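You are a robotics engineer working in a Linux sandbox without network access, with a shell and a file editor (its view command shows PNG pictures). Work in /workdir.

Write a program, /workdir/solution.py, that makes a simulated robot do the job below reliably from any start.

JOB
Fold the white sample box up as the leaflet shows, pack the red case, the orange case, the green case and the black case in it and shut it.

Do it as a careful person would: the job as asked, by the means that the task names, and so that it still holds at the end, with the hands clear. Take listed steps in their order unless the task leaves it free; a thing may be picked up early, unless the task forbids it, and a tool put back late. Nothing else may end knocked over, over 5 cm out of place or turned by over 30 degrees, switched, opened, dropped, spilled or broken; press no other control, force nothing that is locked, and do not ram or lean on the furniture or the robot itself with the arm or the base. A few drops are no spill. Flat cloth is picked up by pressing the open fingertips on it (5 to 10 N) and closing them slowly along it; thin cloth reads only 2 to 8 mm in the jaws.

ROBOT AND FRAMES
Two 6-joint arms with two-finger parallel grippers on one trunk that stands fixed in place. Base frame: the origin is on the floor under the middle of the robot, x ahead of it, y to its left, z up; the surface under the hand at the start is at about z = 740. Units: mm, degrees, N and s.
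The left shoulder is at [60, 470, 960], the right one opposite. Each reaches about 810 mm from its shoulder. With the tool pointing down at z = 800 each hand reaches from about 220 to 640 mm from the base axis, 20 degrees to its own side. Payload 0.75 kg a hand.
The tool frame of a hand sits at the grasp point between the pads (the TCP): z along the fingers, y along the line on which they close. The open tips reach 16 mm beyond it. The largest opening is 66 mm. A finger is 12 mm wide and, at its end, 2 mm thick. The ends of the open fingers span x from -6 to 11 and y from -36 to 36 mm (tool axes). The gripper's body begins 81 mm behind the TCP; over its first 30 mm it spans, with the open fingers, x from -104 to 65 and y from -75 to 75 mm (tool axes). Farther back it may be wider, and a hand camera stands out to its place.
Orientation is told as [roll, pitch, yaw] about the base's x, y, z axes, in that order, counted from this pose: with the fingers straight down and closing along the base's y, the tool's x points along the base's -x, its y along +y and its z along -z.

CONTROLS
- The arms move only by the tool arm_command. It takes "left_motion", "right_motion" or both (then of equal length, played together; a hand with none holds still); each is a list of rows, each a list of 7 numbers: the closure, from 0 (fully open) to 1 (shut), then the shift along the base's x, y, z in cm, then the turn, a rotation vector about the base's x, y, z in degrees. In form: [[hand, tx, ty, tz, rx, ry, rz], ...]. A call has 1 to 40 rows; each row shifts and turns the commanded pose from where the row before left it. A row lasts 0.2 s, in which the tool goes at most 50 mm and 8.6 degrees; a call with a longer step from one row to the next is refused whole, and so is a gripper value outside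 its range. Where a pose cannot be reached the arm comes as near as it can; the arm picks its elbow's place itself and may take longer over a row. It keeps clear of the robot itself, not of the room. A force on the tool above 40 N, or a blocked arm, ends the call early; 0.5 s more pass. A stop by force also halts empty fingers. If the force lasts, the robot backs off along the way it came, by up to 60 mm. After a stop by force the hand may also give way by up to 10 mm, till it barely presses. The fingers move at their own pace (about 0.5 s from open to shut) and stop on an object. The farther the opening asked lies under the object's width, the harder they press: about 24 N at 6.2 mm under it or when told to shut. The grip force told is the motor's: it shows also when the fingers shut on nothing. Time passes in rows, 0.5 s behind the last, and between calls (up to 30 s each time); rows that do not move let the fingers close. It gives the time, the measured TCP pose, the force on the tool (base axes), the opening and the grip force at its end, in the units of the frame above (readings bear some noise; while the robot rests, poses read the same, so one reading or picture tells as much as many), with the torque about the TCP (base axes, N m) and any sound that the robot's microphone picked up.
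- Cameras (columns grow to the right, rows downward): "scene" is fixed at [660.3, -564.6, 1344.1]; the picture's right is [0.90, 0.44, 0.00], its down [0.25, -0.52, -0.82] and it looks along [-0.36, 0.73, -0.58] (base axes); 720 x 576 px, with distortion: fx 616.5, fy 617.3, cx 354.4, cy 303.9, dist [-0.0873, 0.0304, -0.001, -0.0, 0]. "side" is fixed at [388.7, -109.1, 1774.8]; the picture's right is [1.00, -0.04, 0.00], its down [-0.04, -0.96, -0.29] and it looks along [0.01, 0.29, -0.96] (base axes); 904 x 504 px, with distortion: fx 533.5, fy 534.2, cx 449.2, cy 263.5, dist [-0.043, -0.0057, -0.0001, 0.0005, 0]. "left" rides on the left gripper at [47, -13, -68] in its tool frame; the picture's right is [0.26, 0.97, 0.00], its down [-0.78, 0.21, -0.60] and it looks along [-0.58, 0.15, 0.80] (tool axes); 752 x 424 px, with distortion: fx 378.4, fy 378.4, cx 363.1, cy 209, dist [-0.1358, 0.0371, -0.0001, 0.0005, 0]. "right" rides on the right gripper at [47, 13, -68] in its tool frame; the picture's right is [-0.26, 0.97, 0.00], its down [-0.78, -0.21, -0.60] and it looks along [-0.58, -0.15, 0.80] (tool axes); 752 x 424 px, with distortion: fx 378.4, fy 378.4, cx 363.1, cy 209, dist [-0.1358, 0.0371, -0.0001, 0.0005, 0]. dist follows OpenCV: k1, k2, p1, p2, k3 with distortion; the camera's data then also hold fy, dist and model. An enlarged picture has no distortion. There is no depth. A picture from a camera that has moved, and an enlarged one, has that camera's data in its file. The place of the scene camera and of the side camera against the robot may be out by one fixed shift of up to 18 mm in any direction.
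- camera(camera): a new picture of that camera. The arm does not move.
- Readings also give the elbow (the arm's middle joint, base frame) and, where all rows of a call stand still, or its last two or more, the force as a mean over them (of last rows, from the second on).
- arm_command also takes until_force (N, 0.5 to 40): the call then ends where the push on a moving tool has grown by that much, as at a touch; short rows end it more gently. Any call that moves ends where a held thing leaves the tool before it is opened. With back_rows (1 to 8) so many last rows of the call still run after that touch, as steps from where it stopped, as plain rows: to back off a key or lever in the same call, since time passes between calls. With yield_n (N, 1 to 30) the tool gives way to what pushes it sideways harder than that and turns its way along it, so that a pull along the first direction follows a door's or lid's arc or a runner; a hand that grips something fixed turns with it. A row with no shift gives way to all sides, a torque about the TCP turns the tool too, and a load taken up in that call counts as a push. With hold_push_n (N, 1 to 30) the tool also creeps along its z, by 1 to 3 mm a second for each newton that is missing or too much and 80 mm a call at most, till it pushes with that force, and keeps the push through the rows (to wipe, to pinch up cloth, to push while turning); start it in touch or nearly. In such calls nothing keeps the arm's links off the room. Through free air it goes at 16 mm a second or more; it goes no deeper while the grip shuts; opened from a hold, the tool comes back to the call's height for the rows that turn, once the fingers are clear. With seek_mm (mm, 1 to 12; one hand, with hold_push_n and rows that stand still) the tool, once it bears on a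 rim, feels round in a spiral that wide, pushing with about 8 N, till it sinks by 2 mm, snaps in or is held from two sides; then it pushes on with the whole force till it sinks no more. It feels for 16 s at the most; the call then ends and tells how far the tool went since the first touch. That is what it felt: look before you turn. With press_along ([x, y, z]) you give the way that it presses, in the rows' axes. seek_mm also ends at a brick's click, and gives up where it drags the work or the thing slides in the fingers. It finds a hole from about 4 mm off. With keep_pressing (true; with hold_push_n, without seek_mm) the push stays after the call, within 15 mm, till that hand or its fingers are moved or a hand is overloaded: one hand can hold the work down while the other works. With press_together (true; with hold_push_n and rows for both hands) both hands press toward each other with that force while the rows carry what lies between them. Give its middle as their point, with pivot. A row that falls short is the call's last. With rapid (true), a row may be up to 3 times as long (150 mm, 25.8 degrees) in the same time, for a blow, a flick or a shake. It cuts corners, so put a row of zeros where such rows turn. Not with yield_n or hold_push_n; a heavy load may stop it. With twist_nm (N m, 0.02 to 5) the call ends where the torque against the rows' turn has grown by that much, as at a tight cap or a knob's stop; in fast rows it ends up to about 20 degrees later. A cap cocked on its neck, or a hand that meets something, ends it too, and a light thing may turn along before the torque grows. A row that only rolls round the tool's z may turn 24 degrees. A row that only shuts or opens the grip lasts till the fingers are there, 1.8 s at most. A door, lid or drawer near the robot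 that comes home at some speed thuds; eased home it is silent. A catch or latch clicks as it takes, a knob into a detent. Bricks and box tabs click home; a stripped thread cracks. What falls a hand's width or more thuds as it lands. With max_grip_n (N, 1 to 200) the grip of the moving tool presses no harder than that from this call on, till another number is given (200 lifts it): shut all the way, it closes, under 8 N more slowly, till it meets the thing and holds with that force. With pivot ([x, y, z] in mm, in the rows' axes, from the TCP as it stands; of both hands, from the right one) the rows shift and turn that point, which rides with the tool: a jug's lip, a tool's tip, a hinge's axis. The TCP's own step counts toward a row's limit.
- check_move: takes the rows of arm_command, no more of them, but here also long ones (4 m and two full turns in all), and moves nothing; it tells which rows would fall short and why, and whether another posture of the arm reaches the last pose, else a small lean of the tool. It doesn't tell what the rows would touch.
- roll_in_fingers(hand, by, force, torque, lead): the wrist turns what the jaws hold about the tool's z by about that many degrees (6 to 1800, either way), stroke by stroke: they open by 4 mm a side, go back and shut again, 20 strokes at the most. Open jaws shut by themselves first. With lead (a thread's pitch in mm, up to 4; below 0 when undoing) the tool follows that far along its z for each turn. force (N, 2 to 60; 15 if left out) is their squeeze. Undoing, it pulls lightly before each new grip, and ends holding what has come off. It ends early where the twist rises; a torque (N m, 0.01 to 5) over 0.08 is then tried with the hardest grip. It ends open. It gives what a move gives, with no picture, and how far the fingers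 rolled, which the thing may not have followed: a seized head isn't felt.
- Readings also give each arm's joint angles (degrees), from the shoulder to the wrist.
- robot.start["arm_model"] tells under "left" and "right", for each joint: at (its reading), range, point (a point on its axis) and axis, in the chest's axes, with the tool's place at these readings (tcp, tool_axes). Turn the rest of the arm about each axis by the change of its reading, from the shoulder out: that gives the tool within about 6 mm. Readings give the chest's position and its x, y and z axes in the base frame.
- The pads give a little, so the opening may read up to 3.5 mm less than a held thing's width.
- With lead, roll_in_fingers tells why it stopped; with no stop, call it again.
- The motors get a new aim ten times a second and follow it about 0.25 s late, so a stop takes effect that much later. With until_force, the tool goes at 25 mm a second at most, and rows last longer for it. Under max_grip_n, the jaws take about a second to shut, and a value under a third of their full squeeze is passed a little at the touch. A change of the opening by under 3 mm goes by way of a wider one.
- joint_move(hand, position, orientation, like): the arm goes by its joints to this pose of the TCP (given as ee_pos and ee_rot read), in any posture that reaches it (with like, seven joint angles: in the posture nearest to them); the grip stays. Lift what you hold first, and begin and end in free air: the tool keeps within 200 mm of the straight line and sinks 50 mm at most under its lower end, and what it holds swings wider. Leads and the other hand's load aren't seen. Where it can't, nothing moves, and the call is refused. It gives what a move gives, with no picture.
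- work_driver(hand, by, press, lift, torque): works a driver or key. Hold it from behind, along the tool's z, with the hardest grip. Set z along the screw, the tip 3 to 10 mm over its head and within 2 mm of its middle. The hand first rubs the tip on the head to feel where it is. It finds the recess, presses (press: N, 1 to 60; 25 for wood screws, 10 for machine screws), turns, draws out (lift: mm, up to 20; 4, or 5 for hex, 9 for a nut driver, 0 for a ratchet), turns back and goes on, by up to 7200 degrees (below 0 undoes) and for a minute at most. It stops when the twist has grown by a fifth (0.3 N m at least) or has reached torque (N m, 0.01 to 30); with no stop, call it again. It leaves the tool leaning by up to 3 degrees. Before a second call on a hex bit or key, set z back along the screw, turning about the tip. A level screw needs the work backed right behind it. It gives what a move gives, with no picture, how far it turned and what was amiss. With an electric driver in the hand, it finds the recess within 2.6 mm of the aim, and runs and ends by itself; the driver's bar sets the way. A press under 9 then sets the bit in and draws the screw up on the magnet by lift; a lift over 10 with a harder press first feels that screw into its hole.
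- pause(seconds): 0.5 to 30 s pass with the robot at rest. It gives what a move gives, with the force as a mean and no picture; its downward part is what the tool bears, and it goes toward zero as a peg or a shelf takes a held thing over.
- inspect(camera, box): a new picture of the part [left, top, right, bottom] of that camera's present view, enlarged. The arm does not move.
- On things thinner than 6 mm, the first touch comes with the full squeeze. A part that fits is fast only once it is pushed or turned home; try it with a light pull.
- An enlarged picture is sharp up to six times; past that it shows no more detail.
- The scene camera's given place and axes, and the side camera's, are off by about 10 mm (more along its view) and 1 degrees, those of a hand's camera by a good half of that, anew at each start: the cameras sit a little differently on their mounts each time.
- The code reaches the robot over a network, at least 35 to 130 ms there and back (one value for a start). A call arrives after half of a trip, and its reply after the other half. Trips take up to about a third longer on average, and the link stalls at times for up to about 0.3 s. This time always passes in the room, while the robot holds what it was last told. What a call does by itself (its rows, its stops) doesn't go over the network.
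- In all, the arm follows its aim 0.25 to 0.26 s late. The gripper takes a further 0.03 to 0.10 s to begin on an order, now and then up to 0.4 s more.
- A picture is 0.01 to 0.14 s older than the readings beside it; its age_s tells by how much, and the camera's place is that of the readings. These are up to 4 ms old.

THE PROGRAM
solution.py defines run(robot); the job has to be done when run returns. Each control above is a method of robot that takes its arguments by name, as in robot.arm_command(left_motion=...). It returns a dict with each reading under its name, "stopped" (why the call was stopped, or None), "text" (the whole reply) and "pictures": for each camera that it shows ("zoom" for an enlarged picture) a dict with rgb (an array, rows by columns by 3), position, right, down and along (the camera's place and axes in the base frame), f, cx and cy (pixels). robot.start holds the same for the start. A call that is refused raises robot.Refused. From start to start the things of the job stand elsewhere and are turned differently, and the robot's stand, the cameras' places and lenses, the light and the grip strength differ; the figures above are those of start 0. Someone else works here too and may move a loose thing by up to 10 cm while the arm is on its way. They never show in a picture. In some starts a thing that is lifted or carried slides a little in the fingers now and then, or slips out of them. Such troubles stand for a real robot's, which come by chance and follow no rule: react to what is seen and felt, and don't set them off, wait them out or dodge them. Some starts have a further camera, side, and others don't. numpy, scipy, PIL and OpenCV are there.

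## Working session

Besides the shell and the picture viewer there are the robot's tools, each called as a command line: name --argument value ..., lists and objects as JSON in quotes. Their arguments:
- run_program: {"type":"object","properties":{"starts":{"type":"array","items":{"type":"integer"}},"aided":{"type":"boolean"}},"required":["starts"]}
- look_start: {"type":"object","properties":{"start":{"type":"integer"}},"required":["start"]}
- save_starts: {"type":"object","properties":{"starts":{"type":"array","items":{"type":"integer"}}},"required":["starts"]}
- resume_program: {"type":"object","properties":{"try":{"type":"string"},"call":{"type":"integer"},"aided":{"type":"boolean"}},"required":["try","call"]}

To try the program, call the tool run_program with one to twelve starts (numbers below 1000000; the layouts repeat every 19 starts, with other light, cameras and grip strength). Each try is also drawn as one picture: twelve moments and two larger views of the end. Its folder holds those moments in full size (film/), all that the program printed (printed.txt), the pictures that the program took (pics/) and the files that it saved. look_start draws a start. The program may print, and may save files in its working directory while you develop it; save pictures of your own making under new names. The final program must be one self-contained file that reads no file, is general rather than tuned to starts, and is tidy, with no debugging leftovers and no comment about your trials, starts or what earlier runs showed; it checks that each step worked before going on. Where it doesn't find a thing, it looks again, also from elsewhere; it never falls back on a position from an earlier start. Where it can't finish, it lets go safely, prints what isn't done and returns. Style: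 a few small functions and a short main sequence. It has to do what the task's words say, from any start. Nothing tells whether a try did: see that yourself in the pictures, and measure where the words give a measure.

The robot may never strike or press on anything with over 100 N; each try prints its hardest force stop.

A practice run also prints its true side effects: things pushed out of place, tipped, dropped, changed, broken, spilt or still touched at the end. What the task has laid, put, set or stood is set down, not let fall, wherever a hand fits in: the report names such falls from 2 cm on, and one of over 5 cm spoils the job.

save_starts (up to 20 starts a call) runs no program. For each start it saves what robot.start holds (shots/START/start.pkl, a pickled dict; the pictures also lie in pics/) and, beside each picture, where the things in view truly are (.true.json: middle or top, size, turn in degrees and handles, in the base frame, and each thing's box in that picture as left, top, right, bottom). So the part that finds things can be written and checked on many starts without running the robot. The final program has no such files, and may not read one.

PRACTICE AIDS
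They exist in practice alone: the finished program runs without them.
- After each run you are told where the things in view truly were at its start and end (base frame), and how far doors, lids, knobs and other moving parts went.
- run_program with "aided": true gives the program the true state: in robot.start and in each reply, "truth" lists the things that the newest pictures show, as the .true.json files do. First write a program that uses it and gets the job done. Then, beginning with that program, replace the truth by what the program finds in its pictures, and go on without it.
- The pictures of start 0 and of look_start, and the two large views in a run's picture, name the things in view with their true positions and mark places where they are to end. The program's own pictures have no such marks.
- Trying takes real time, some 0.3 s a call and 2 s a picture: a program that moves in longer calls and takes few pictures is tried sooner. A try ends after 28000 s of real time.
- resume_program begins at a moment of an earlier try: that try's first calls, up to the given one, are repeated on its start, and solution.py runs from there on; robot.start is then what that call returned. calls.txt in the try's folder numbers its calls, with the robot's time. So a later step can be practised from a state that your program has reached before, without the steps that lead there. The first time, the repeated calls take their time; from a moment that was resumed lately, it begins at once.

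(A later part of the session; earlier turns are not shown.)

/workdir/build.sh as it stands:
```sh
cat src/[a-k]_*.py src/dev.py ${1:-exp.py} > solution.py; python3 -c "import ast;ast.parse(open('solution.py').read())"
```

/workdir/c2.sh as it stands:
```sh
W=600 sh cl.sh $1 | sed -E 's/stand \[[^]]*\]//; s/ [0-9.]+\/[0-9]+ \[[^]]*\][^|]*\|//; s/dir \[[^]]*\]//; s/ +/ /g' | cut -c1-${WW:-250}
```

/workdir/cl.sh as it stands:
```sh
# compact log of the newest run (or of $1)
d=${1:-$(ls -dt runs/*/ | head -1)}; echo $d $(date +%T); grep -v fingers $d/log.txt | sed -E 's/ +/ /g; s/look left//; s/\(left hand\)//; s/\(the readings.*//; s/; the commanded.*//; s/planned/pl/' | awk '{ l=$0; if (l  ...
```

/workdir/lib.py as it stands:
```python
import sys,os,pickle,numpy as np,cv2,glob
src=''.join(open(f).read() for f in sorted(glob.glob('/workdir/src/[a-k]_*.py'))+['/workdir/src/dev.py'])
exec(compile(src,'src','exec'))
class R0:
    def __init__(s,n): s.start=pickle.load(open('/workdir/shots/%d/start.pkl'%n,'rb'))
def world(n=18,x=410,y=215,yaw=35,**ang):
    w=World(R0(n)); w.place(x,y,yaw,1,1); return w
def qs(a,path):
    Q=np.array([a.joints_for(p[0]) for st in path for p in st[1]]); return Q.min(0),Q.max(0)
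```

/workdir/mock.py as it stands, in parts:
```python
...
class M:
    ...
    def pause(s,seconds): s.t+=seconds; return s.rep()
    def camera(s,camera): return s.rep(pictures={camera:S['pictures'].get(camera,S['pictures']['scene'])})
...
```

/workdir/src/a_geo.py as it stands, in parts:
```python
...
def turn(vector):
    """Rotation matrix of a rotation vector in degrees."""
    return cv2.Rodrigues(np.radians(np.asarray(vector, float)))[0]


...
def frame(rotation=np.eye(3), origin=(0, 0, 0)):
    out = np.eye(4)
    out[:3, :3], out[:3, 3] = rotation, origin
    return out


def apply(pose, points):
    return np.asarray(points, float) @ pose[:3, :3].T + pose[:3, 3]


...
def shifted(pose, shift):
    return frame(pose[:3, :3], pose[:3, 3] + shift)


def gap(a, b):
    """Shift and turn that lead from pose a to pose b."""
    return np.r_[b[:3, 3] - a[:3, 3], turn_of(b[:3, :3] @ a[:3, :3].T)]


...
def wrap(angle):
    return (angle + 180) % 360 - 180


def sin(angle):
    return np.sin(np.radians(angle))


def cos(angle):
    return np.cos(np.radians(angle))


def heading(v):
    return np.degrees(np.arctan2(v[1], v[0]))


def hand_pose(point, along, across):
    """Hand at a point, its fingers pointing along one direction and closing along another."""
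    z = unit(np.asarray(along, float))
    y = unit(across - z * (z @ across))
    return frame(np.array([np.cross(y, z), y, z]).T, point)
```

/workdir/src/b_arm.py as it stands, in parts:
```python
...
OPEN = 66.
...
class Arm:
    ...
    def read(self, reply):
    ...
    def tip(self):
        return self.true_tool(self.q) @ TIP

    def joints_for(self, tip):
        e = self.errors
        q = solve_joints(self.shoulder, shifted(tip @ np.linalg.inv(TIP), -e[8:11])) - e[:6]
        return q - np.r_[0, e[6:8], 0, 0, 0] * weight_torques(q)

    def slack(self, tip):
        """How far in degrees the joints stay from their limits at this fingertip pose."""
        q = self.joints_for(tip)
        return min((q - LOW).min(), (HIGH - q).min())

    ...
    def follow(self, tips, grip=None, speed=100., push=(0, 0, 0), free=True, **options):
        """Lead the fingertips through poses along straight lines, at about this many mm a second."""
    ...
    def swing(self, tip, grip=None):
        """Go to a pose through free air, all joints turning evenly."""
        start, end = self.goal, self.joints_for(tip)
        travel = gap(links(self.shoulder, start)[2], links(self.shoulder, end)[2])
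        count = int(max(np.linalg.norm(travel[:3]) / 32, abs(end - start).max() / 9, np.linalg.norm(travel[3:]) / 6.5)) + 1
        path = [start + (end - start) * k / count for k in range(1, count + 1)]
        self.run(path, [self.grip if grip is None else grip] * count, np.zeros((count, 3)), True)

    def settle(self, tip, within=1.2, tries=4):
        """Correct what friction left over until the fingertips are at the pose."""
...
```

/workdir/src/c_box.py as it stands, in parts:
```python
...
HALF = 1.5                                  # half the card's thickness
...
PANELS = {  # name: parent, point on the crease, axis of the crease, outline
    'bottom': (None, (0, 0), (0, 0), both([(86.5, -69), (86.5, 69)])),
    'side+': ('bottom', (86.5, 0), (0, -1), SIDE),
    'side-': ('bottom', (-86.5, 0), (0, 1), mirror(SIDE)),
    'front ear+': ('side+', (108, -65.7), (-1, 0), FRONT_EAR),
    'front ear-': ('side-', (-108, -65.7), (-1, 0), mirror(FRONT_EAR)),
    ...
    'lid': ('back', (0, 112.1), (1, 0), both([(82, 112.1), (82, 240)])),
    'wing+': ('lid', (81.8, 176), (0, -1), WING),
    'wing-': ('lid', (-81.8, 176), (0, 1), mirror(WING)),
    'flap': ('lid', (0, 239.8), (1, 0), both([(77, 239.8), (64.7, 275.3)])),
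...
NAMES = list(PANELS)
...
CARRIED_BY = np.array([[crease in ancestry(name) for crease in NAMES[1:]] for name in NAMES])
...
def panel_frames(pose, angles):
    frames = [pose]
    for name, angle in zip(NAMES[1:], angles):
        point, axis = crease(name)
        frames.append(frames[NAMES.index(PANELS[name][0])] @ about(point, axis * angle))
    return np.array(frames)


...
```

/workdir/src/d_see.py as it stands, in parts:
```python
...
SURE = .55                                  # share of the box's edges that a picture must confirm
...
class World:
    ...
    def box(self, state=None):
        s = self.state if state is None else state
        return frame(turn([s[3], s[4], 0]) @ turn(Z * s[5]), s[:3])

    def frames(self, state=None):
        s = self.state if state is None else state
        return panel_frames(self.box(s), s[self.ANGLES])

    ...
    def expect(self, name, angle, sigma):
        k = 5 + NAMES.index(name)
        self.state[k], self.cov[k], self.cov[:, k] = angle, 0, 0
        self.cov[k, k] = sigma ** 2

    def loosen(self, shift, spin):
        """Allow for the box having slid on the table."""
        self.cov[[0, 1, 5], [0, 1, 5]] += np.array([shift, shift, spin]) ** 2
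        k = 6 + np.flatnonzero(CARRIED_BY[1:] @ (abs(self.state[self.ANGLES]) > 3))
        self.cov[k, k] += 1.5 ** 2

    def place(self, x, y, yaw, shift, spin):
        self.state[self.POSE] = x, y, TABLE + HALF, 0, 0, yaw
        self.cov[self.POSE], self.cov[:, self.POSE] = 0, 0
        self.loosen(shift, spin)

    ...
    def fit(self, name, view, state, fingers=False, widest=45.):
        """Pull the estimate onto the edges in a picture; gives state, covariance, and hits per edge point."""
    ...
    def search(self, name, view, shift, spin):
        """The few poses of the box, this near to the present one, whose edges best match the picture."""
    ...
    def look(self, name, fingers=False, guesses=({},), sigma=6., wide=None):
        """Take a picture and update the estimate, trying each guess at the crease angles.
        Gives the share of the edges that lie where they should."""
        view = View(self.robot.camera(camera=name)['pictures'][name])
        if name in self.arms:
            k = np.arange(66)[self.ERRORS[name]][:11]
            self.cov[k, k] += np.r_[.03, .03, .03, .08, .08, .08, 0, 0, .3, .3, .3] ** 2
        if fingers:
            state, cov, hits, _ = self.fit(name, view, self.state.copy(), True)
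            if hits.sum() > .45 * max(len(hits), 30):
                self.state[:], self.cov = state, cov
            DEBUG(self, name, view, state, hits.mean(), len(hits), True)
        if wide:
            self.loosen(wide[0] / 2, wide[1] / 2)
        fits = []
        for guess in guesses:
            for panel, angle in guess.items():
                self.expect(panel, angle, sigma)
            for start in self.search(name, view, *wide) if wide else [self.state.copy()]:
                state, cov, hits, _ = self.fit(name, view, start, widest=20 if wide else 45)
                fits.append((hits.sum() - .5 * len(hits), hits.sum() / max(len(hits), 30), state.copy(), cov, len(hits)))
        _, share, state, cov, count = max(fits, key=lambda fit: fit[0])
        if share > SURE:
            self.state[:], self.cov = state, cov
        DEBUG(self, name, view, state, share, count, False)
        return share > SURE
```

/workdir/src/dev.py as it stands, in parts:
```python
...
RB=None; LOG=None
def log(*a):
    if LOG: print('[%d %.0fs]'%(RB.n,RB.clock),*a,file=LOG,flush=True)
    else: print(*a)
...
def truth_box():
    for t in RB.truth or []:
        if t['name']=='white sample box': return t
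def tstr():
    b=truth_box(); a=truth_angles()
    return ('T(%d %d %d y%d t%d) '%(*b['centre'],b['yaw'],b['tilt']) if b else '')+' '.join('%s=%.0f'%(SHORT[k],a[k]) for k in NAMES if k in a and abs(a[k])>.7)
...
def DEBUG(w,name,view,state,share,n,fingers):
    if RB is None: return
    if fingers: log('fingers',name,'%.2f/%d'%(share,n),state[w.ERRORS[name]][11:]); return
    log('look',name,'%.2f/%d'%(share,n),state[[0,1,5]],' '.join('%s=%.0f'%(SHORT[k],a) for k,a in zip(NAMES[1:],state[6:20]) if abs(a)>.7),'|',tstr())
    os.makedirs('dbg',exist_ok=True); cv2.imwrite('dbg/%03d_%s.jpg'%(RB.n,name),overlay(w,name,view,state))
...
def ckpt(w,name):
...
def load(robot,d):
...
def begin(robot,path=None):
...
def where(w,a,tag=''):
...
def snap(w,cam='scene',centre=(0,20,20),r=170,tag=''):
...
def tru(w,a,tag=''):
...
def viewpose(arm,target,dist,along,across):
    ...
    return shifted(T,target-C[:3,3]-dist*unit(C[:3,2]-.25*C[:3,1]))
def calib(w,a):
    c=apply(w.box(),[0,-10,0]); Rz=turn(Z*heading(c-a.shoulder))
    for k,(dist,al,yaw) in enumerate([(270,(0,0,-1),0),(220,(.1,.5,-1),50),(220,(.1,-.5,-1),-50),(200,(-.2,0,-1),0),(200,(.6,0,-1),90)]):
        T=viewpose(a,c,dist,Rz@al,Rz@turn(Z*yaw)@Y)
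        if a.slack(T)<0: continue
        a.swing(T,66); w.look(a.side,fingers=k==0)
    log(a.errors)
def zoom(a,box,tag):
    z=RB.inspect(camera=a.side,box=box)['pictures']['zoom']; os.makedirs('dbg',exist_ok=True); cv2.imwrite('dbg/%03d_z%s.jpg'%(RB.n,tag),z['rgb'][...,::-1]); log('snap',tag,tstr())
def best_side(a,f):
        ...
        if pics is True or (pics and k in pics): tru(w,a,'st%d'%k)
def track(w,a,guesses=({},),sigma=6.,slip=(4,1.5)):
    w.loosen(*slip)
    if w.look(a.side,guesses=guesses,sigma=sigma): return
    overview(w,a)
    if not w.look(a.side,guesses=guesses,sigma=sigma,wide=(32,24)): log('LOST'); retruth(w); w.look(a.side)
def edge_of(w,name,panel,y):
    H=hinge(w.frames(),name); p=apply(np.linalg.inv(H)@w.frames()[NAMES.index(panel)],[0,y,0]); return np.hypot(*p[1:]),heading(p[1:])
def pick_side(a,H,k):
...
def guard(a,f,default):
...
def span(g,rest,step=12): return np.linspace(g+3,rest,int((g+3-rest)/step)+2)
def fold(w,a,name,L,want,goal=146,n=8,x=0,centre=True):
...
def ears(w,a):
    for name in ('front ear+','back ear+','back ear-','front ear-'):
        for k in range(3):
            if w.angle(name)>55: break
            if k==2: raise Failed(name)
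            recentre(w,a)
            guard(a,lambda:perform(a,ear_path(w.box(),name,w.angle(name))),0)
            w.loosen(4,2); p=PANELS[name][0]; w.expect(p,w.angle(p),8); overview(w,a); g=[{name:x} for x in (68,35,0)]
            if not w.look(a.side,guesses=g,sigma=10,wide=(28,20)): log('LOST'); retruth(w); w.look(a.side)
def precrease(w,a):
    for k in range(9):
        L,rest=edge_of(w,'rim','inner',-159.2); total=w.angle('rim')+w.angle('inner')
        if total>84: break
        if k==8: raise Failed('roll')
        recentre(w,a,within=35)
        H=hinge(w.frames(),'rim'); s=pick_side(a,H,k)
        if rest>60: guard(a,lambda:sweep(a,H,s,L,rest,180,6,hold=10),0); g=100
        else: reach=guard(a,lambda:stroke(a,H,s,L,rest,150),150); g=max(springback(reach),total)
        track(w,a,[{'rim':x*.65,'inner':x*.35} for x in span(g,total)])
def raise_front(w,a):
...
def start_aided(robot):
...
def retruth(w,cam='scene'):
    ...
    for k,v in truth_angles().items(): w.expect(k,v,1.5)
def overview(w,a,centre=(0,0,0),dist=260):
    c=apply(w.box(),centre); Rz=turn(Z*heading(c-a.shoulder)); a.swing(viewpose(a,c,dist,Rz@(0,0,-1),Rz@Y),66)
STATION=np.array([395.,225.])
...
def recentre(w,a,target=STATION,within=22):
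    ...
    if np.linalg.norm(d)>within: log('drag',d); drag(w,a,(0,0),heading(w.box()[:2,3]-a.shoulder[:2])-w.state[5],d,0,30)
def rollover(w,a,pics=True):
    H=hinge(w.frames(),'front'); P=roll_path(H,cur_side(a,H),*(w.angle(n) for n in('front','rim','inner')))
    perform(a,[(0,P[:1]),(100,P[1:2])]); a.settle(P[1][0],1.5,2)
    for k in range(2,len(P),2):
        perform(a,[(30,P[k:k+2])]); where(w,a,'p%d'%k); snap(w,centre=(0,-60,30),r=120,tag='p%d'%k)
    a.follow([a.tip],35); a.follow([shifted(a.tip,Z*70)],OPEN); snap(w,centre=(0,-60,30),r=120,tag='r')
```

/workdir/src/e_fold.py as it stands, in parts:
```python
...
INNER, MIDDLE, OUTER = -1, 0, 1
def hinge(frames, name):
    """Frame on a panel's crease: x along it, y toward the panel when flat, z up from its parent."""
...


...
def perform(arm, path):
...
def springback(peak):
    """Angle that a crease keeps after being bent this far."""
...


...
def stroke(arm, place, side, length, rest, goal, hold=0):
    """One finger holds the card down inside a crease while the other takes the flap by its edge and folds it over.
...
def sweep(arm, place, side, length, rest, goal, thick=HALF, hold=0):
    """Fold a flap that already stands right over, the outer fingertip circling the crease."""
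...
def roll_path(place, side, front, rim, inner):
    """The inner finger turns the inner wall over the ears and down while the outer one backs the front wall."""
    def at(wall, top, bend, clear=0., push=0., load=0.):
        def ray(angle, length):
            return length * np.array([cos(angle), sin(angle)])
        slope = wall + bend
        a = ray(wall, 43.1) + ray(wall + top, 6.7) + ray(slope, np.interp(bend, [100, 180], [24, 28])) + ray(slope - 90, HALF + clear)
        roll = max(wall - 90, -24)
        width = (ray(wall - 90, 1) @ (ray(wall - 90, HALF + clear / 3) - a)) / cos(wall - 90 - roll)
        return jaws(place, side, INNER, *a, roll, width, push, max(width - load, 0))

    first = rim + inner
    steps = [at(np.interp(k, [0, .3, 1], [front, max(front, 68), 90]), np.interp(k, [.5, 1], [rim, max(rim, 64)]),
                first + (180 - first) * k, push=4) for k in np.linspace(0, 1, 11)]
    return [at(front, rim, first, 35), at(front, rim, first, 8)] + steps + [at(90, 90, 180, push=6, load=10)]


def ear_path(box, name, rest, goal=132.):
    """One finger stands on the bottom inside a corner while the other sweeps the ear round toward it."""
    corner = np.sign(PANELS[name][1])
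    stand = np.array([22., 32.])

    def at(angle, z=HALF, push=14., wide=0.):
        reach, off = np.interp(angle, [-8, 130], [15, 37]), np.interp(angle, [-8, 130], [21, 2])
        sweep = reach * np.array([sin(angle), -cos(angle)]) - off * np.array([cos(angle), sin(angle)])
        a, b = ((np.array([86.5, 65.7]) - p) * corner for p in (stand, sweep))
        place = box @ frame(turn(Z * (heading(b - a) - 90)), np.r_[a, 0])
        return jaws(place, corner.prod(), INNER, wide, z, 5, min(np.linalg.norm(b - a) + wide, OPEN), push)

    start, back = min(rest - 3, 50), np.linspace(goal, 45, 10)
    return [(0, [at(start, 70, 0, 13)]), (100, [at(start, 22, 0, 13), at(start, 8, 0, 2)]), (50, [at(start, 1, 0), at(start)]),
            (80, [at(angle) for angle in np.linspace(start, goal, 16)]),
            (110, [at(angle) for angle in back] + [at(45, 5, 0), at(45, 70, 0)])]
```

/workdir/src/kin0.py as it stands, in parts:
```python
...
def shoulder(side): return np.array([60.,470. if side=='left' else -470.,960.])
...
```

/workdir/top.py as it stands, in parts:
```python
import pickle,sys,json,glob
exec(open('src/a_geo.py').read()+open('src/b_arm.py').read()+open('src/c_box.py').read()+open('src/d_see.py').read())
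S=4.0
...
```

View /workdir/v/m.png

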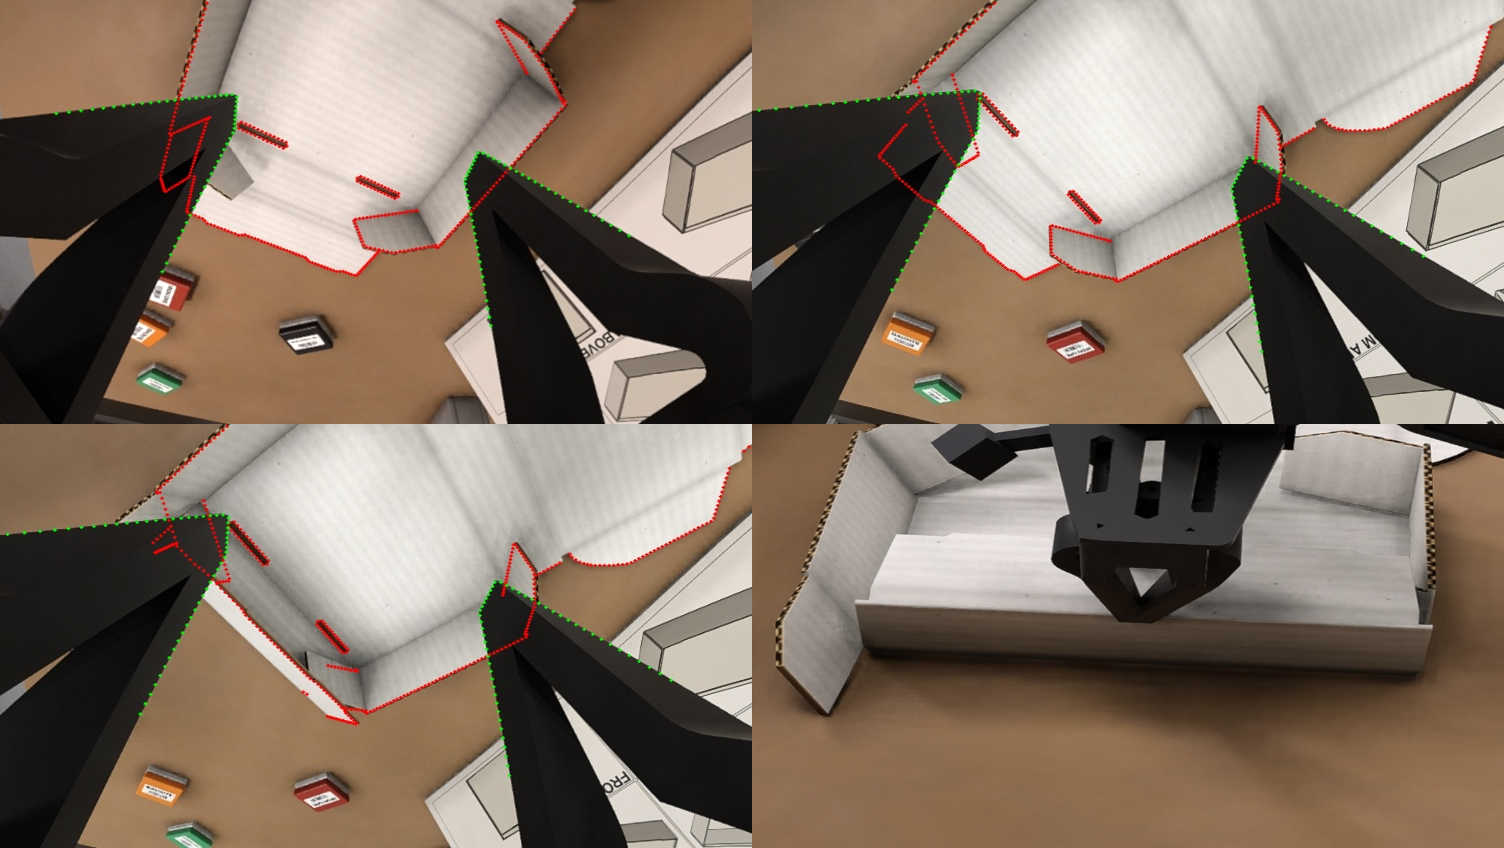

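```bash
cd /workdir && python3 - <<'E'
s=open('src/d_see.py').read()
a=s.index("        fits = []")
s=s[:a]+'''        fits, watched = [], [NAMES.index(panel) for panel in guesses[0]]
        for guess in guesses:
            for panel, angle in guess.items():
                self.expect(panel, angle, sigma)
            for start in self.search(name, view, *wide) if wide else [self.state.copy()]:
                state, cov, hits, owners = self.fit(name, view, start, widest=20 if wide else 45)
                own = hits[CARRIED_BY[owners][:, np.array(watched, int) - 1].any(1)] if watched else hits
                share = min(hits.sum() / max(len(hits), 30), own.sum() / max(len(own), 16))
                fits.append((hits.sum() - .5 * len(hits) + 30 * (share > SURE), share, state.copy(), cov, len(hits)))
        _, share, state, cov, count = max(fits, key=lambda fit: fit[0])
        if share > SURE:
            self.state[:], self.cov = state, cov
        DEBUG(self, name, view, state, share, count, False)
        return share > SURE
'''
open('src/d_see.py','w').write(s)
s=open('src/dev.py').read()
a=s.index("def track("); b=s.index("def edge_of")
s=s[:a]+'''def track(w,a,guesses=({},),sigma=6.,slip=(4,1.5),here=True):
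    w.loosen(*slip)
    if here and w.look(a.side,guesses=guesses,sigma=sigma): return
    c=np.r_[np.mean([PANELS[n][1] for n in guesses[0]] or [(0,0)],0)*.8,15]
    for spin in (0,35):
        overview(w,a,c,240,spin)
        if w.look(a.side,guesses=guesses,sigma=sigma,wide=(28,20)): return
    log('LOST'); retruth(w); w.look(a.side)
'''+s[b:]
s=s.replace('''def overview(w,a,centre=(0,0,0),dist=260):
    c=apply(w.box(),centre); Rz=turn(Z*heading(c-a.shoulder)); a.swing(viewpose(a,c,dist,Rz@(0,0,-1),Rz@Y),66)''','''def overview(w,a,centre=(0,0,0),dist=260,spin=0):
    c=apply(w.box(),centre); Rz=turn(Z*(heading(c-a.shoulder)+spin)); a.swing(viewpose(a,c,dist,Rz@(0,0,-1),Rz@Y),66)''')
a=s.index("            w.loosen(4,2); p=PANELS"); b=s.index("def precrease")
s=s[:a]+'''            p=PANELS[name][0]; w.expect(p,w.angle(p),8); track(w,a,[{name:x} for x in (68,35,0)],10,here=False)
'''+s[b:]
s=s.replace("lambda:perform(a,ear_path(w.box(),name,w.angle(name))),0)","lambda:perform(a,max((ear_path(w.box(),name,w.angle(name),f) for f in (1,-1)),key=lambda P:min(5,*(a.slack(p[0]) for st in P for p in st[1])))),0)")
s=s.replace("track(w,a,[{'rim':x*.65,'inner':x*.35} for x in span(g,total)])","r,i=w.angle('rim'),w.angle('inner'); track(w,a,[{'rim':r+(x-total)*k,'inner':i+(x-total)*(1-k)} for x in span(g,total) for k in ((.9,.1) if total<15 else (.8 if r>i else .1,))])")
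s=s.replace("def rollover(w,a,pics=True):\n    H=hinge(w.frames(),'front');","def rollover(w,a,pics=True):\n    log('est',w.state[6:20]); H=hinge(w.frames(),'front');")
open('src/dev.py','w').write(s)
s=open('src/e_fold.py').read()
s=s.replace("def ear_path(box, name, rest, goal=132.):","def ear_path(box, name, rest, flip, goal=132.):").replace("corner.prod(), INNER","corner.prod() * flip, INNER")
s=s.replace("np.interp(bend, [100, 180], [24, 28])","np.interp(bend, [100, 150], [32, 29])")
s=s.replace("np.interp(k, [0, .3, 1], [front, max(front, 68), 90])","np.interp(k, [0, .3, .7, 1], [front, max(front, 70), 86, 90])")
open('src/e_fold.py','w').write(s)
E
cat > exp.py <<'E'
def main(robot):
    w=begin(robot,'059_start10/ck_a.pkl'); a=w.arms['left']; retruth(w); log(tstr()); overview(w,a); track(w,a)
    ears(w,a); ckpt(w,'b')
    precrease(w,a); ckpt(w,'c'); raise_front(w,a); recentre(w,a,STATION+(-25,18),15); ckpt(w,'d')
    rollover(w,a); overview(w,a); tru(w,a,'end')
E
sh build.sh;  N=3 python3 mock.py 10 059_start10/ck_a.pkl
```

```text
[198 241s] snap r T(362 224 741 y41 t0) 
[200 244s] pic end T(362 224 741 y41 t0) 
```

resume_program --try "059_start10" --call 132 --aided true

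```text
start 10: the program ran to its end; ended at 390 s after 31 calls; force stops 1, the hardest at 41 N; side effects: none; picture: runs/060_start10/film.png
truly, at the start (base frame, mm): white sample box middle [362.0, 224.0, 741.0], turned 41.0 degrees; case middle [480.0, -24.0, 748.0], turned -53.0 degrees; white sample box inside top [361.0, 225.0, 743.0], turned 41.0 degrees; case middle [525.0, -98.0, 748.0], turned -70.0 degrees; case middle [630.0, -169.0, 748.0], turned 17.0 degrees; case middle [606.0, 70.0, 748.0], turned 88.0 degrees; white sample box right side middle [444.0, 295.0, 741.0], turned to 0.0 degrees (shut 90.0, open 0.0); white sample box right front ear middle [505.0, 225.0, 741.0], turned to -0.0 degrees (shut 90.0, open 0.0); white sample box right back ear middle [385.0, 363.0, 741.0], turned to 0.0 degrees (shut 90.0, open 0.0); white sample box front wall middle [422.0, 155.0, 741.0], turned to -0.0 degrees (shut 90.0, open 0.0); white sample box wall top middle [438.0, 137.0, 741.0], turned to -0.0 degrees (shut 90.0, open 0.0); box leaflet middle [622.0, 428.0, 873.0], turned -49.0 degrees; white sample box back wall middle [303.0, 293.0, 741.0], turned to -0.0 degrees (shut 90.0, open 0.0); white sample box inner wall middle [454.0, 118.0, 741.0], turned to 0.0 degrees (shut 90.0, open 0.0); white sample box right lid wing middle [319.0, 424.0, 741.0], turned to 0.0 degrees (shut 90.0, open 0.0); white sample box left side middle [281.0, 153.0, 741.0], turned to 0.0 degrees (shut 90.0, open 0.0)
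truly, at the end (base frame, mm): white sample box middle [370.0, 238.0, 741.0], turned 45.0 degrees; case middle [480.0, -24.0, 748.0], turned -53.0 degrees; white sample box inside top [368.0, 239.0, 743.0], turned 45.0 degrees; case middle [525.0, -98.0, 748.0], turned -70.0 degrees; case middle [630.0, -169.0, 748.0], turned 17.0 degrees; case middle [606.0, 70.0, 748.0], turned 88.0 degrees; white sample box right side middle [445.0, 313.0, 750.0], turned to 22.5 degrees (shut 90.0, open 0.0); white sample box right front ear middle [511.0, 247.0, 749.0], turned to -1.4 degrees (shut 90.0, open 0.0); white sample box front wall middle [434.0, 173.0, 742.0], turned to 0.0 degrees (shut 90.0, open 0.0); white sample box right back ear middle [381.0, 377.0, 750.0], turned to 0.2 degrees (shut 90.0, open 0.0); white sample box wall top middle [451.0, 156.0, 742.0], turned to -0.0 degrees (shut 90.0, open 0.0); white sample box back wall middle [305.0, 302.0, 742.0], turned to 0.0 degrees (shut 90.0, open 0.0); white sample box inner wall middle [468.0, 138.0, 742.0], turned to -0.0 degrees (shut 90.0, open 0.0); white sample box left side middle [293.0, 161.0, 742.0], turned to 0.3 degrees (shut 90.0, open 0.0); white sample box left front ear middle [359.0, 96.0, 742.0], turned to 0.2 degrees (shut 90.0, open 0.0); box leaflet middle [622.0, 428.0, 873.0], turned -49.0 degrees
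truly, parts that move: white sample box right side turns from 90 (shut) to 0 (open) degrees: 0 at the start, 0 to 73 on the way, 22.5 at the end; white sample box right front ear turns from 90 (shut) to 0 (open) degrees: -0 at the start, -2 to -0 on the way, -1.4 at the end; white sample box right back ear turns from 90 (shut) to 0 (open) degrees: 0 at the start, 0 to 0.3 on the way, 0.2 at the end; white sample box front wall turns from 90 (shut) to 0 (open) degrees: -0 at the start, -0 to 0.8 on the way, 0 at the end; white sample box wall top turns from 90 (shut) to 0 (open) degrees: -0 at the start, -0 to -0 on the way, -0 at the end; white sample box back wall turns from 90 (shut) to 0 (open) degrees: -0 at the start, -0.1 to 0.2 on the way, 0 at the end; white sample box inner wall turns from 90 (shut) to 0 (open) degrees: 0 at the start, 0 to 0 on the way, -0 at the end; white sample box right lid wing turns from 90 (shut) to 0 (open) degrees: 0 at the start, 0 to 0.3 on the way, 0.3 at the end
```

```bash
cd /workdir && sed -i 's/ \[0-9.\]+\\\/\[0-9\]+ \\\[\[^\]\]\*\\\]\[^|\]\*\\|\/\//XX/' c2.sh; cat c2.sh; sh c2.sh | tail -50 | sed -E 's/ be[+-]=[0-9]+//g'
```

```text
W=600 sh cl.sh $1 | sed -E 's/stand \[[^]]*\]//; s/XX; s/dir \[[^]]*\]//; s/ +/ /g' | cut -c1-${WW:-250}sed: -e expression #1, char 44: unknown option to 's'
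```

```bash
cd /workdir && cat > c2.sh <<'E'
W=600 sh cl.sh $1 | sed -E 's/ [0-9.]+\/[0-9]+ \[[^]]*\][^|]*\|//; s/dir \[[^]]*\]//; s/ +/ /g; s/ be[+-]=[0-9]+//g' | cut -c1-${WW:-200}
E
cat > t1.py <<'E'
from lib import *
import json
def grasp(p,yaw,t,sh):
    c=np.array([cos(yaw),sin(yaw),0]); d=np.cross(c,Z)
    return hand_pose(np.r_[p[:2],743+5*sin(t)]+d*7*np.tan(np.radians(t)),d*sin(t)-Z*cos(t),c)
w=world()
for n in range(19):
    T={}
    for f in glob.glob('shots/%d/pics/*.true.json'%n):
        for t in json.load(open(f))['things']:
            if t['name']=='case': T[tuple(t['centre'][:2])]=t
    out=[]
    for p,t in T.items():
        best=[]
        for a in w.arms.values():
            rad=heading(np.array(p)-a.shoulder[:2]); off=(t['yaw']-rad+45)%90-45
            for mis in (0,15):
                y=rad+90+off-np.clip(off,-mis,mis)
                ok=[k for k in range(0,60,5) if a.slack(grasp(np.array(p),y,k,0))>0]
                if ok: best.append((ok[0]+mis*.7,a.side[0],ok[0],mis))
        out.append('(%d,%d) %s'%(*p,'%s%d/%d'%min(best)[1:] if best else 'NO'))
    print(n,*out)
print(t)
E
python3 t1.py
```

```text
0 (430,-50) r0/0 (616,78) l35/15 (488,-157) r0/0 (350,34) l0/0
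1 (350,-318) r0/0 (487,-347) r0/0 (564,-251) r0/0 (295,-386) r0/0
2 (609,96) l35/0 (322,13) l0/0 (440,-96) r0/0 (579,-37) r30/0
3 (511,-56) r10/0 (595,125) l15/0 (413,-26) r0/0 (576,-194) r0/0
4 (580,-141) r10/0 (544,-23) r25/0 (506,-97) r0/0 (625,75) l40/15
5 (464,71) l0/0 (562,18) l35/15 (601,-193) r10/0 (363,31) l0/0
6 (427,-227) r0/0 (335,-212) r0/0 (512,-283) r0/0 (295,-300) r0/0
7 (600,-35) r40/15 (602,83) l25/0 (519,-146) r0/0 (469,-74) r0/0
8 (456,-56) r0/0 (557,-127) r5/0 (374,17) l0/0 (523,92) l5/0
9 (596,92) l25/0 (465,46) l0/0 (365,17) l0/0 (575,233) l0/0
10 (480,-24) r10/0 (525,-98) r5/0 (630,-169) r20/0 (606,70) l40/0
11 (564,-50) r25/0 (557,-186) r0/0 (450,-39) r0/0 (503,-129) r0/0
12 (392,-9) l0/0 (545,17) l25/0 (559,123) l10/0 (450,69) l0/0
13 (297,-229) r0/0 (434,-370) r0/0 (514,-237) r0/0 (422,-259) r0/0
14 (312,-294) r0/0 (517,-259) r0/0 (389,-299) r0/0 (302,-213) r0/0
15 (240,-319) r0/0 (373,-274) r0/0 (469,-395) r0/0 (359,-401) r0/0
16 (614,90) l30/0 (506,-109) r0/0 (591,-34) r35/0 (370,59) l0/0
17 (587,-205) r5/0 (447,-242) r0/0 (331,-237) r0/0 (534,-321) r0/0
18 (617,96) l35/15 (542,-77) r10/0 (657,-128) r40/0 (413,-58) r0/0
{'name': 'case', 'centre': [413.0, -58.0, 748.0], 'size': [46.0, 46.0, 17.0], 'yaw': -4.0, 'tilt': 0, 'foot_top_z': [740.0, 757.0], 'box': [18, -12, 61, 1]}
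```

```bash
cd /workdir && sed -i "s/(81.8, 176), (0, -1)/(81.8, 186), (0, -1)/; s/(-81.8, 176), (0, 1)/(-81.8, 186), (0, 1)/" src/c_box.py && python3 - <<'E'
s=open('src/dev.py').read()
a=s.index("def calib("); b=s.index("def zoom(")
s=s[:a]+'''def calib(w,a):
    c=apply(w.box(),[0,-10,0]); Rz=turn(Z*heading(c-a.shoulder))
    for k,(dist,al,yaw) in enumerate([(270,(0,0,-1),0),(220,(.1,.5,-1),50),(220,(.1,-.5,-1),-50),(200,(-.2,0,-1),0),(200,(.6,0,-1),90)]):
        T=[viewpose(a,c,dist+far*60,Rz@np.add(al,X*far*.15),Rz@turn(Z*yaw/(1+far))@Y) for far in range(4)]; T=[t for t in T if a.slack(t)>0 and t[2,3]>850]
        if T: a.swing(T[0],66); w.look(a.side,fingers=k==0)
    log(a.errors)
'''+s[b:]
s+='''def stage(name,f,*args):
    try: f(*args); log('DONE',name,tstr())
    except Exception as e:
        log('STAGE FAILED',name," ".join(traceback.format_exc().split("\\n")[-4:])[-200:])
        for a in W.arms.values():
            if a.tip[2,3]<850:
                try: a.follow([a.tip],OPEN,free=False); a.follow([shifted(a.tip,Z*70)],free=False)
                except Exception: log('stuck')
def radial(a,p,tilt=0,spin=0):
    Rz=turn(Z*heading(np.asarray(p)-a.shoulder)); return hand_pose(p,Rz@[sin(tilt),0,-cos(tilt)],Rz@turn(Z*spin)@Y)
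def park(a):
    a.swing(radial(a,(380,380,960) if a.side=='left' else (330,-300,960)),OPEN)
def grasp_pose(p,yaw,t,z=743.):
    c=np.array([cos(yaw),sin(yaw),0]); d=np.cross(c,Z)
    return hand_pose(np.r_[p[:2],z+5*abs(sin(t))]+d*7*np.tan(np.radians(t)),d*sin(t)-Z*cos(t),c)
def best_grasp(a,p,yaw):
    rad=heading(np.array(p[:2])-a.shoulder[:2]); off=wrap(4*(yaw-rad))/4
    ok=[(t+.7*m,t,rad+90+off-np.clip(off,-m,m)) for m in (0,8,15) for t in range(0,51,5)]
    return min([g for g in ok if a.slack(grasp_pose(p,g[2],g[1]))>2] or [(999,0,0)])
def carry(a,T,U):
    a.swing(shifted(T,Z*85),OPEN); a.follow([shifted(T,Z*25)]); a.settle(shifted(T,Z*25),2,1); a.follow([T],speed=60); a.settle(T,2,1)
    a.follow([a.tip],38); log('  grip',a.width,a.squeeze)
    a.follow([shifted(T,Z*85)],free=False); a.swing(shifted(U,Z*85)); a.follow([shifted(U,Z*25)]); a.settle(shifted(U,Z*25),1.5,2); a.follow([U],speed=50); log('  put',a.width,a.squeeze,gap(U,a.tip)[:3])
    a.follow([U],53); a.follow([shifted(U,Z*85)])
RELAY=np.array([440.,15.,748.])
def true_cases(w):
    out={}
    for cam in ('scene',):
        RB.camera(camera=cam); b=truth_box(); off=w.state[:2]-b['centre'][:2]
        for t in RB.truth:
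            if t['name']=='case' and abs(apply(np.linalg.inv(w.box()),t['centre'])[:2]).max()>75: out[tuple(t['centre'][:2]+off)]=t['yaw']
    return sorted(out.items(),key=lambda c:np.linalg.norm(c[0]-RELAY[:2]))
def pack(w):
    L,R=w.arms['left'],w.arms['right']; slots=[(-36,32),(36,32),(-36,-24),(36,-24)]; park(L); cal=False
    for k in range(9):
        C=true_cases(w)
        if not C or not slots: break
        p,yaw=C[0]; g={a:best_grasp(a,p,yaw) for a in (L,R)}; log('case',np.array(p),g[L],g[R])
        if g[L][1]<=15 and g[L][0]<99:
            _,t,y=g[L]; U=min((grasp_pose(apply(w.box(),(*slots[0],0)),w.state[5]+f,t,746.5) for f in (0,180)),key=lambda U:abs(L.joints_for(U)[5])); slots.pop(0)
            carry(L,grasp_pose(p,y,t),U); track(w,L); park(L)
        else:
            a=min(g,key=g.get); _,t,y=g[a]
            if a is R and not cal: calib(w,R); cal=True
            rad=heading(RELAY-L.shoulder); carry(a,grasp_pose(p,y,t),grasp_pose(RELAY,rad+(90 if a is L else 180),t)); park(a)
    return cal
def move_box(w,a,x,y,yaw):
    B=w.box(); E=frame(turn(Z*yaw),(x,y,B[2,3])); opts=[]
    for t in (0,10,20,30):
        for sx in (-1,1):
            for f in (1,-1):
                G=hand_pose((sx*(86.5+25*cos(w.angle('side+' if sx>0 else 'side-'))),5,22),(0,-sin(t),-cos(t)),X*f); opts.append((min(a.slack(B@G),a.slack(E@G),8)-t*.1,G))
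    G=max(opts,key=lambda o:o[0])[1]
    a.swing(shifted(B@G,Z*60),36); a.follow([B@G]); a.follow([B@G],0); a.follow([E@G],speed=110,free=False); a.follow([a.tip],36,free=False); a.follow([shifted(a.tip,Z*60)])
    w.place(x,y,yaw,5,3); track(w,a,here=False)
def lid_parts(w,a):
    for name,L in (('flap',35.5),('wing+',34.6),('wing-',34.6)):
        for k in range(8):
            rest=w.angle(name)
            if rest>(93 if name=='flap' else 86): break
            H=hinge(w.frames(),name); s=pick_side(a,H,k)
            if rest>58: reach=166 if name=='flap' else 158; guard(a,lambda:sweep(a,H,s,L,rest,reach),0)
            else: reach=guard(a,lambda:stroke(a,H,s,L,rest,146),146)
            track(w,a,[{name:x} for x in span(max(springback(reach),rest),rest)])
def chain(B,back,lid,r,h):
    ang=np.zeros(14); ang[NAMES.index('back')-1]=back; ang[NAMES.index('lid')-1]=lid
    return apply(panel_frames(B,ang)[NAMES.index('lid')],(0,112.1+r,h))
def close_lid(w):
    L,R=w.arms['left'],w.arms['right']; park(L); calib(w,R); B=w.box()
    p=apply(B,(-30,-24,18.5)); T=radial(R,p,32); R.swing(shifted(T,Z*70),20); R.follow([shifted(T,Z*10)]); R.follow([T,T],speed=40,push=[Z*0,-Z*14]); where(w,R,'anchor')
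    s=best_side(L,lambda s:[B@hand_pose((0,200,50),-Z,Y*s)]); ex=B[:3,0]
    def hand(p,lean,width,finger):
        T=hand_pose(p,turn(ex*lean)@-Z,B[:3,1]*s); T[:3,3]-=T[:3,1]*s*finger*width/2; return T
    P=[hand(chain(B,k,0,126,13),k*.6,0,0) for k in (0,10,20,30)]
    L.swing(shifted(P[0],Z*70),40); L.follow(P[:1]); L.follow(P[:1],0); L.follow(P[1:],speed=70,free=False); snap(w,tag='l30',centre=(0,60,50),r=220)
    L.follow([hand(chain(B,30,0,129,13),18,60,1)],[60],free=False)
    def push(back,lid,r,lean): return hand(chain(B,back,lid,r,-HALF-1),lean,60,1)
    L.follow([hand(chain(B,35,0,130,0),10,60,1),push(45,0,122,0),push(60,0,112,-10),push(75,0,108,-15),push(90,0,105,-15)],speed=70,free=False); snap(w,tag='l90',centre=(0,60,50),r=220)
    L.follow([push(90,12,105,-15),push(90,25,105,-15)],speed=60,free=False); snap(w,tag='l115',centre=(0,60,50),r=220)
    R.follow([shifted(T,Z*10)],free=False); R.follow([shifted(T,Z*45-T[:3,2]*20),shifted(T,Z*45-T[:3,2]*20-B[:3,1]*120)]); park(R)
    for lid,lean,r in ((45,-20,100),(60,-25,95),(72,-25,92),(82,-25,90),(91,-25,90)):
        L.follow([push(90,lid,r,lean)],speed=40,push=-Z*4,free=False); where(w,L,'lid%d'%lid); snap(w,tag='l%d'%(90+lid),centre=(0,0,40),r=150)
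    L.follow([push(90,91,90,-25)],speed=40,push=-Z*14,free=False); RB.pause(seconds=3); snap(w,tag='lp',centre=(0,0,40),r=150)
    L.follow([shifted(L.tip,Z*90)],free=False); snap(w,tag='lr',centre=(0,0,40),r=150); RB.pause(seconds=10); snap(w,tag='lr2',centre=(0,0,40),r=150)
'''
open('src/dev.py','w').write(s)
E
cat > exp.py <<'E'
def main(robot):
    w,a=start_aided(robot)
    fold(w,a,'side+',42.8,73); fold(w,a,'side-',42.8,73)
    ears(w,a); stage('crease',precrease,w,a); stage('front',raise_front,w,a); recentre(w,a,STATION+(-25,18),15)
    stage('roll',rollover,w,a); retruth(w); overview(w,a); tru(w,a,'end')
    stage('pack',pack,w); stage('move',move_box,w,a,490,40,20); stage('parts',lid_parts,w,a); stage('lid',close_lid,w)
E
sh build.sh;  N=400 python3 mock.py 10 | grep -E "FAIL|ERR|DONE|case|stuck|lid"
```

```text
[110 272s] DONE crease T(362 224 741 y41 t0) 
[124 314s] DONE front T(362 224 741 y41 t0) 
[149 341s] DONE roll T(362 224 741 y41 t0) 
[154 346s] case [480. -24.] (20.0, 20, np.float64(37.0)) (10.0, 10, np.float64(127.0))
[174 378s] case [480. -24.] (20.0, 20, np.float64(37.0)) (10.0, 10, np.float64(127.0))
[189 396s] case [480. -24.] (20.0, 20, np.float64(37.0)) (10.0, 10, np.float64(127.0))
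[204 415s] case [480. -24.] (20.0, 20, np.float64(37.0)) (10.0, 10, np.float64(127.0))
[219 434s] case [480. -24.] (20.0, 20, np.float64(37.0)) (10.0, 10, np.float64(127.0))
[234 453s] case [480. -24.] (20.0, 20, np.float64(37.0)) (10.0, 10, np.float64(127.0))
[249 472s] case [480. -24.] (20.0, 20, np.float64(37.0)) (10.0, 10, np.float64(127.0))
[265 491s] case [480. -24.] (20.0, 20, np.float64(37.0)) (10.0, 10, np.float64(127.0))
[281 511s] case [480. -24.] (20.0, 20, np.float64(37.0)) (10.0, 10, np.float64(127.0))
[296 530s] DONE pack T(362 224 741 y41 t0) 
[303 541s] DONE move T(362 224 741 y41 t0) 
[370 688s] DONE parts T(362 224 741 y41 t0) 
[392 724s] lid45 left tip [ -7.2 -30.7 128.4] dir [ -4.5 -36.  -93.2] goalerr [-7.2 -2.6  2.6] f [-0.5  0.4  0.3] w 63.0 10.0
[394 725s] lid60 left tip [ -2.9 -40.5 108.4] dir [ -4.1 -44.  -89.7] goalerr [-2.9 -1.3  2.9] f [-0.5  0.4  0.3] w 63.0 10.0
[396 727s] lid72 left tip [ -6.3 -48.2  89.4] dir [ -4.4 -43.9 -89.7] goalerr [-6.3 -3.2  2.9] f [-0.5  0.4  0.3] w 63.0 10.0
[398 728s] lid82 left tip [ -6.1 -50.5  73.6] dir [ -4.3 -43.9 -89.7] goalerr [-6.1 -3.5  2.8] f [-0.5  0.4  0.3] w 63.0 10.0
[400 729s] lid91 left tip [ -5.9 -51.9  59.4] dir [ -4.3 -43.9 -89.8] goalerr [-5.9 -3.7  2.7] f [-0.5  0.4  0.3] w 63.0 10.0
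[408 744s] DONE lid T(362 224 741 y41 t0) 
```

run_program --starts '[18,10]' --aided true

```text
start 18: the program ran to its end; ended at 904 s after 417 calls; force stops 10, the hardest at 50 N; side effects: pellet case black was dropped, not set down; picture: runs/061_start18/film.png
truly, at the start (base frame, mm): white sample box middle [404.0, 214.0, 741.0], turned 31.0 degrees; case middle [617.0, 96.0, 748.0], turned -80.0 degrees; white sample box inside top [403.0, 216.0, 743.0], turned 31.0 degrees; case middle [542.0, -77.0, 748.0], turned 33.0 degrees; case middle [657.0, -128.0, 748.0], turned 2.0 degrees; case middle [413.0, -58.0, 748.0], turned -4.0 degrees; white sample box left side middle [311.0, 158.0, 741.0], turned to 0.0 degrees (shut 90.0, open 0.0); white sample box front wall middle [451.0, 137.0, 741.0], turned to -0.0 degrees (shut 90.0, open 0.0); white sample box left front ear middle [360.0, 79.0, 741.0], turned to -0.0 degrees (shut 90.0, open 0.0); white sample box wall top middle [464.0, 116.0, 741.0], turned to -0.0 degrees (shut 90.0, open 0.0); white sample box back wall middle [356.0, 292.0, 741.0], turned to -0.0 degrees (shut 90.0, open 0.0); white sample box left back ear middle [265.0, 235.0, 741.0], turned to 0.0 degrees (shut 90.0, open 0.0); white sample box inner wall middle [477.0, 95.0, 741.0], turned to 0.0 degrees (shut 90.0, open 0.0); white sample box right side middle [496.0, 271.0, 741.0], turned to 0.0 degrees (shut 90.0, open 0.0); white sample box right front ear middle [544.0, 191.0, 741.0], turned to -0.0 degrees (shut 90.0, open 0.0); white sample box right back ear middle [449.0, 347.0, 741.0], turned to 0.0 degrees (shut 90.0, open 0.0)
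truly, at the end (base frame, mm): white sample box middle [516.0, 201.0, 742.0], turned 58.0 degrees; case middle [652.0, 196.0, 748.0], turned -121.0 degrees; white sample box inside top [514.0, 202.0, 743.0], turned 58.0 degrees; case middle [542.0, -77.0, 748.0], turned 33.0 degrees; case middle [657.0, -128.0, 748.0], turned 2.0 degrees; case middle [414.0, -66.0, 748.0], turned -17.0 degrees; white sample box left lid wing middle [320.0, 227.0, 758.0], turned to 87.0 degrees (shut 90.0, open 0.0); white sample box left back ear middle [405.0, 177.0, 770.0], turned to 53.5 degrees (shut 90.0, open 0.0); white sample box right lid wing middle [409.0, 367.0, 758.0], turned to 86.5 degrees (shut 90.0, open 0.0); white sample box left side middle [464.0, 120.0, 761.0], turned to 61.7 degrees (shut 90.0, open 0.0); white sample box lid flap middle [298.0, 339.0, 742.0], turned to 1.3 degrees (shut 90.0, open 0.0); white sample box lid middle [367.0, 296.0, 741.0], turned to 0.1 degrees (shut 90.0, open 0.0); white sample box right back ear middle [490.0, 302.0, 769.0], turned to 67.6 degrees (shut 90.0, open 0.0); white sample box back wall middle [439.0, 250.0, 742.0], turned to -0.2 degrees (shut 90.0, open 0.0); box leaflet middle [630.0, 420.0, 873.0], turned -51.0 degrees; white sample box left front ear middle [533.0, 104.0, 773.0], turned to 87.8 degrees (shut 90.0, open 0.0)
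truly, parts that move: white sample box left side turns from 90 (shut) to 0 (open) degrees: 0 at the start, 0 to 144.1 on the way, 61.7 at the end; white sample box front wall turns from 90 (shut) to 0 (open) degrees: -0 at the start, -0.5 to 102.8 on the way, 54.5 at the end; white sample box left front ear turns from 90 (shut) to 0 (open) degrees: -0 at the start, -19.2 to 145.7 on the way, 87.8 at the end; white sample box wall top turns from 90 (shut) to 0 (open) degrees: -0 at the start, -0.1 to 157.8 on the way, 85.3 at the end; white sample box back wall turns from 90 (shut) to 0 (open) degrees: -0 at the start, -0.7 to 3.5 on the way, -0.2 at the end; white sample box left back ear turns from 90 (shut) to 0 (open) degrees: 0 at the start, -19.2 to 129.6 on the way, 53.5 at the end; white sample box inner wall turns from 90 (shut) to 0 (open) degrees: 0 at the start, -1.4 to 14.9 on the way, 0.3 at the end; white sample box right side turns from 90 (shut) to 0 (open) degrees: 0 at the start, 0 to 142.2 on the way, 73.2 at the end

start 10: the program ran to its end; ended at 961 s after 477 calls; force stops 17, the hardest at 66 N; side effects: none; picture: runs/061_start10/film.png
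truly, at the start (base frame, mm): white sample box middle [362.0, 224.0, 741.0], turned 41.0 degrees; case middle [480.0, -24.0, 748.0], turned -53.0 degrees; white sample box inside top [361.0, 225.0, 743.0], turned 41.0 degrees; case middle [525.0, -98.0, 748.0], turned -70.0 degrees; case middle [630.0, -169.0, 748.0], turned 17.0 degrees; case middle [606.0, 70.0, 748.0], turned 88.0 degrees; white sample box right side middle [444.0, 295.0, 741.0], turned to 0.0 degrees (shut 90.0, open 0.0); white sample box right front ear middle [505.0, 225.0, 741.0], turned to -0.0 degrees (shut 90.0, open 0.0); white sample box right back ear middle [385.0, 363.0, 741.0], turned to 0.0 degrees (shut 90.0, open 0.0); white sample box front wall middle [422.0, 155.0, 741.0], turned to -0.0 degrees (shut 90.0, open 0.0); white sample box wall top middle [438.0, 137.0, 741.0], turned to -0.0 degrees (shut 90.0, open 0.0); box leaflet middle [622.0, 428.0, 873.0], turned -49.0 degrees; white sample box back wall middle [303.0, 293.0, 741.0], turned to -0.0 degrees (shut 90.0, open 0.0); white sample box inner wall middle [454.0, 118.0, 741.0], turned to 0.0 degrees (shut 90.0, open 0.0); white sample box right lid wing middle [319.0, 424.0, 741.0], turned to 0.0 degrees (shut 90.0, open 0.0); white sample box left side middle [281.0, 153.0, 741.0], turned to 0.0 degrees (shut 90.0, open 0.0)
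truly, at the end (base frame, mm): white sample box middle [391.0, 87.0, 742.0], turned 45.0 degrees; case middle [458.0, -37.0, 748.0], turned -46.0 degrees; white sample box inside top [390.0, 88.0, 743.0], turned 45.0 degrees; case middle [525.0, -98.0, 748.0], turned -70.0 degrees; case middle [630.0, -169.0, 748.0], turned 17.0 degrees; case middle [606.0, 70.0, 748.0], turned 88.0 degrees; white sample box right front ear middle [493.0, 80.0, 768.0], turned to 67.6 degrees (shut 90.0, open 0.0); white sample box inner wall middle [467.0, 11.0, 782.0], turned to 79.7 degrees (shut 90.0, open 0.0); white sample box right side middle [456.0, 151.0, 763.0], turned to 75.9 degrees (shut 90.0, open 0.0); white sample box wall top middle [470.0, 7.0, 760.0], turned to 7.8 degrees (shut 90.0, open 0.0); white sample box front wall middle [454.0, 23.0, 750.0], turned to 22.8 degrees (shut 90.0, open 0.0); white sample box left front ear middle [394.0, -25.0, 771.0], turned to 54.0 degrees (shut 90.0, open 0.0); white sample box right back ear middle [388.0, 188.0, 768.0], turned to 70.0 degrees (shut 90.0, open 0.0); white sample box left side middle [323.0, 19.0, 761.0], turned to 63.2 degrees (shut 90.0, open 0.0); white sample box left back ear middle [285.0, 87.0, 771.0], turned to 67.7 degrees (shut 90.0, open 0.0); white sample box back wall middle [327.0, 151.0, 742.0], turned to -0.0 degrees (shut 90.0, open 0.0)
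truly, parts that move: white sample box right side turns from 90 (shut) to 0 (open) degrees: 0 at the start, 0 to 143.3 on the way, 75.9 at the end; white sample box right front ear turns from 90 (shut) to 0 (open) degrees: -0 at the start, -11.7 to 131.4 on the way, 67.6 at the end; white sample box right back ear turns from 90 (shut) to 0 (open) degrees: 0 at the start, -11.8 to 136.8 on the way, 70 at the end; white sample box front wall turns from 90 (shut) to 0 (open) degrees: -0 at the start, -3 to 83 on the way, 22.8 at the end; white sample box wall top turns from 90 (shut) to 0 (open) degrees: -0 at the start, -2.1 to 22.6 on the way, 7.8 at the end; white sample box back wall turns from 90 (shut) to 0 (open) degrees: -0 at the start, -1.3 to 0.2 on the way, -0 at the end; white sample box inner wall turns from 90 (shut) to 0 (open) degrees: 0 at the start, 0 to 154.4 on the way, 79.7 at the end; white sample box right lid wing turns from 90 (shut) to 0 (open) degrees: 0 at the start, 0 to 132.8 on the way, 70.7 at the end
```

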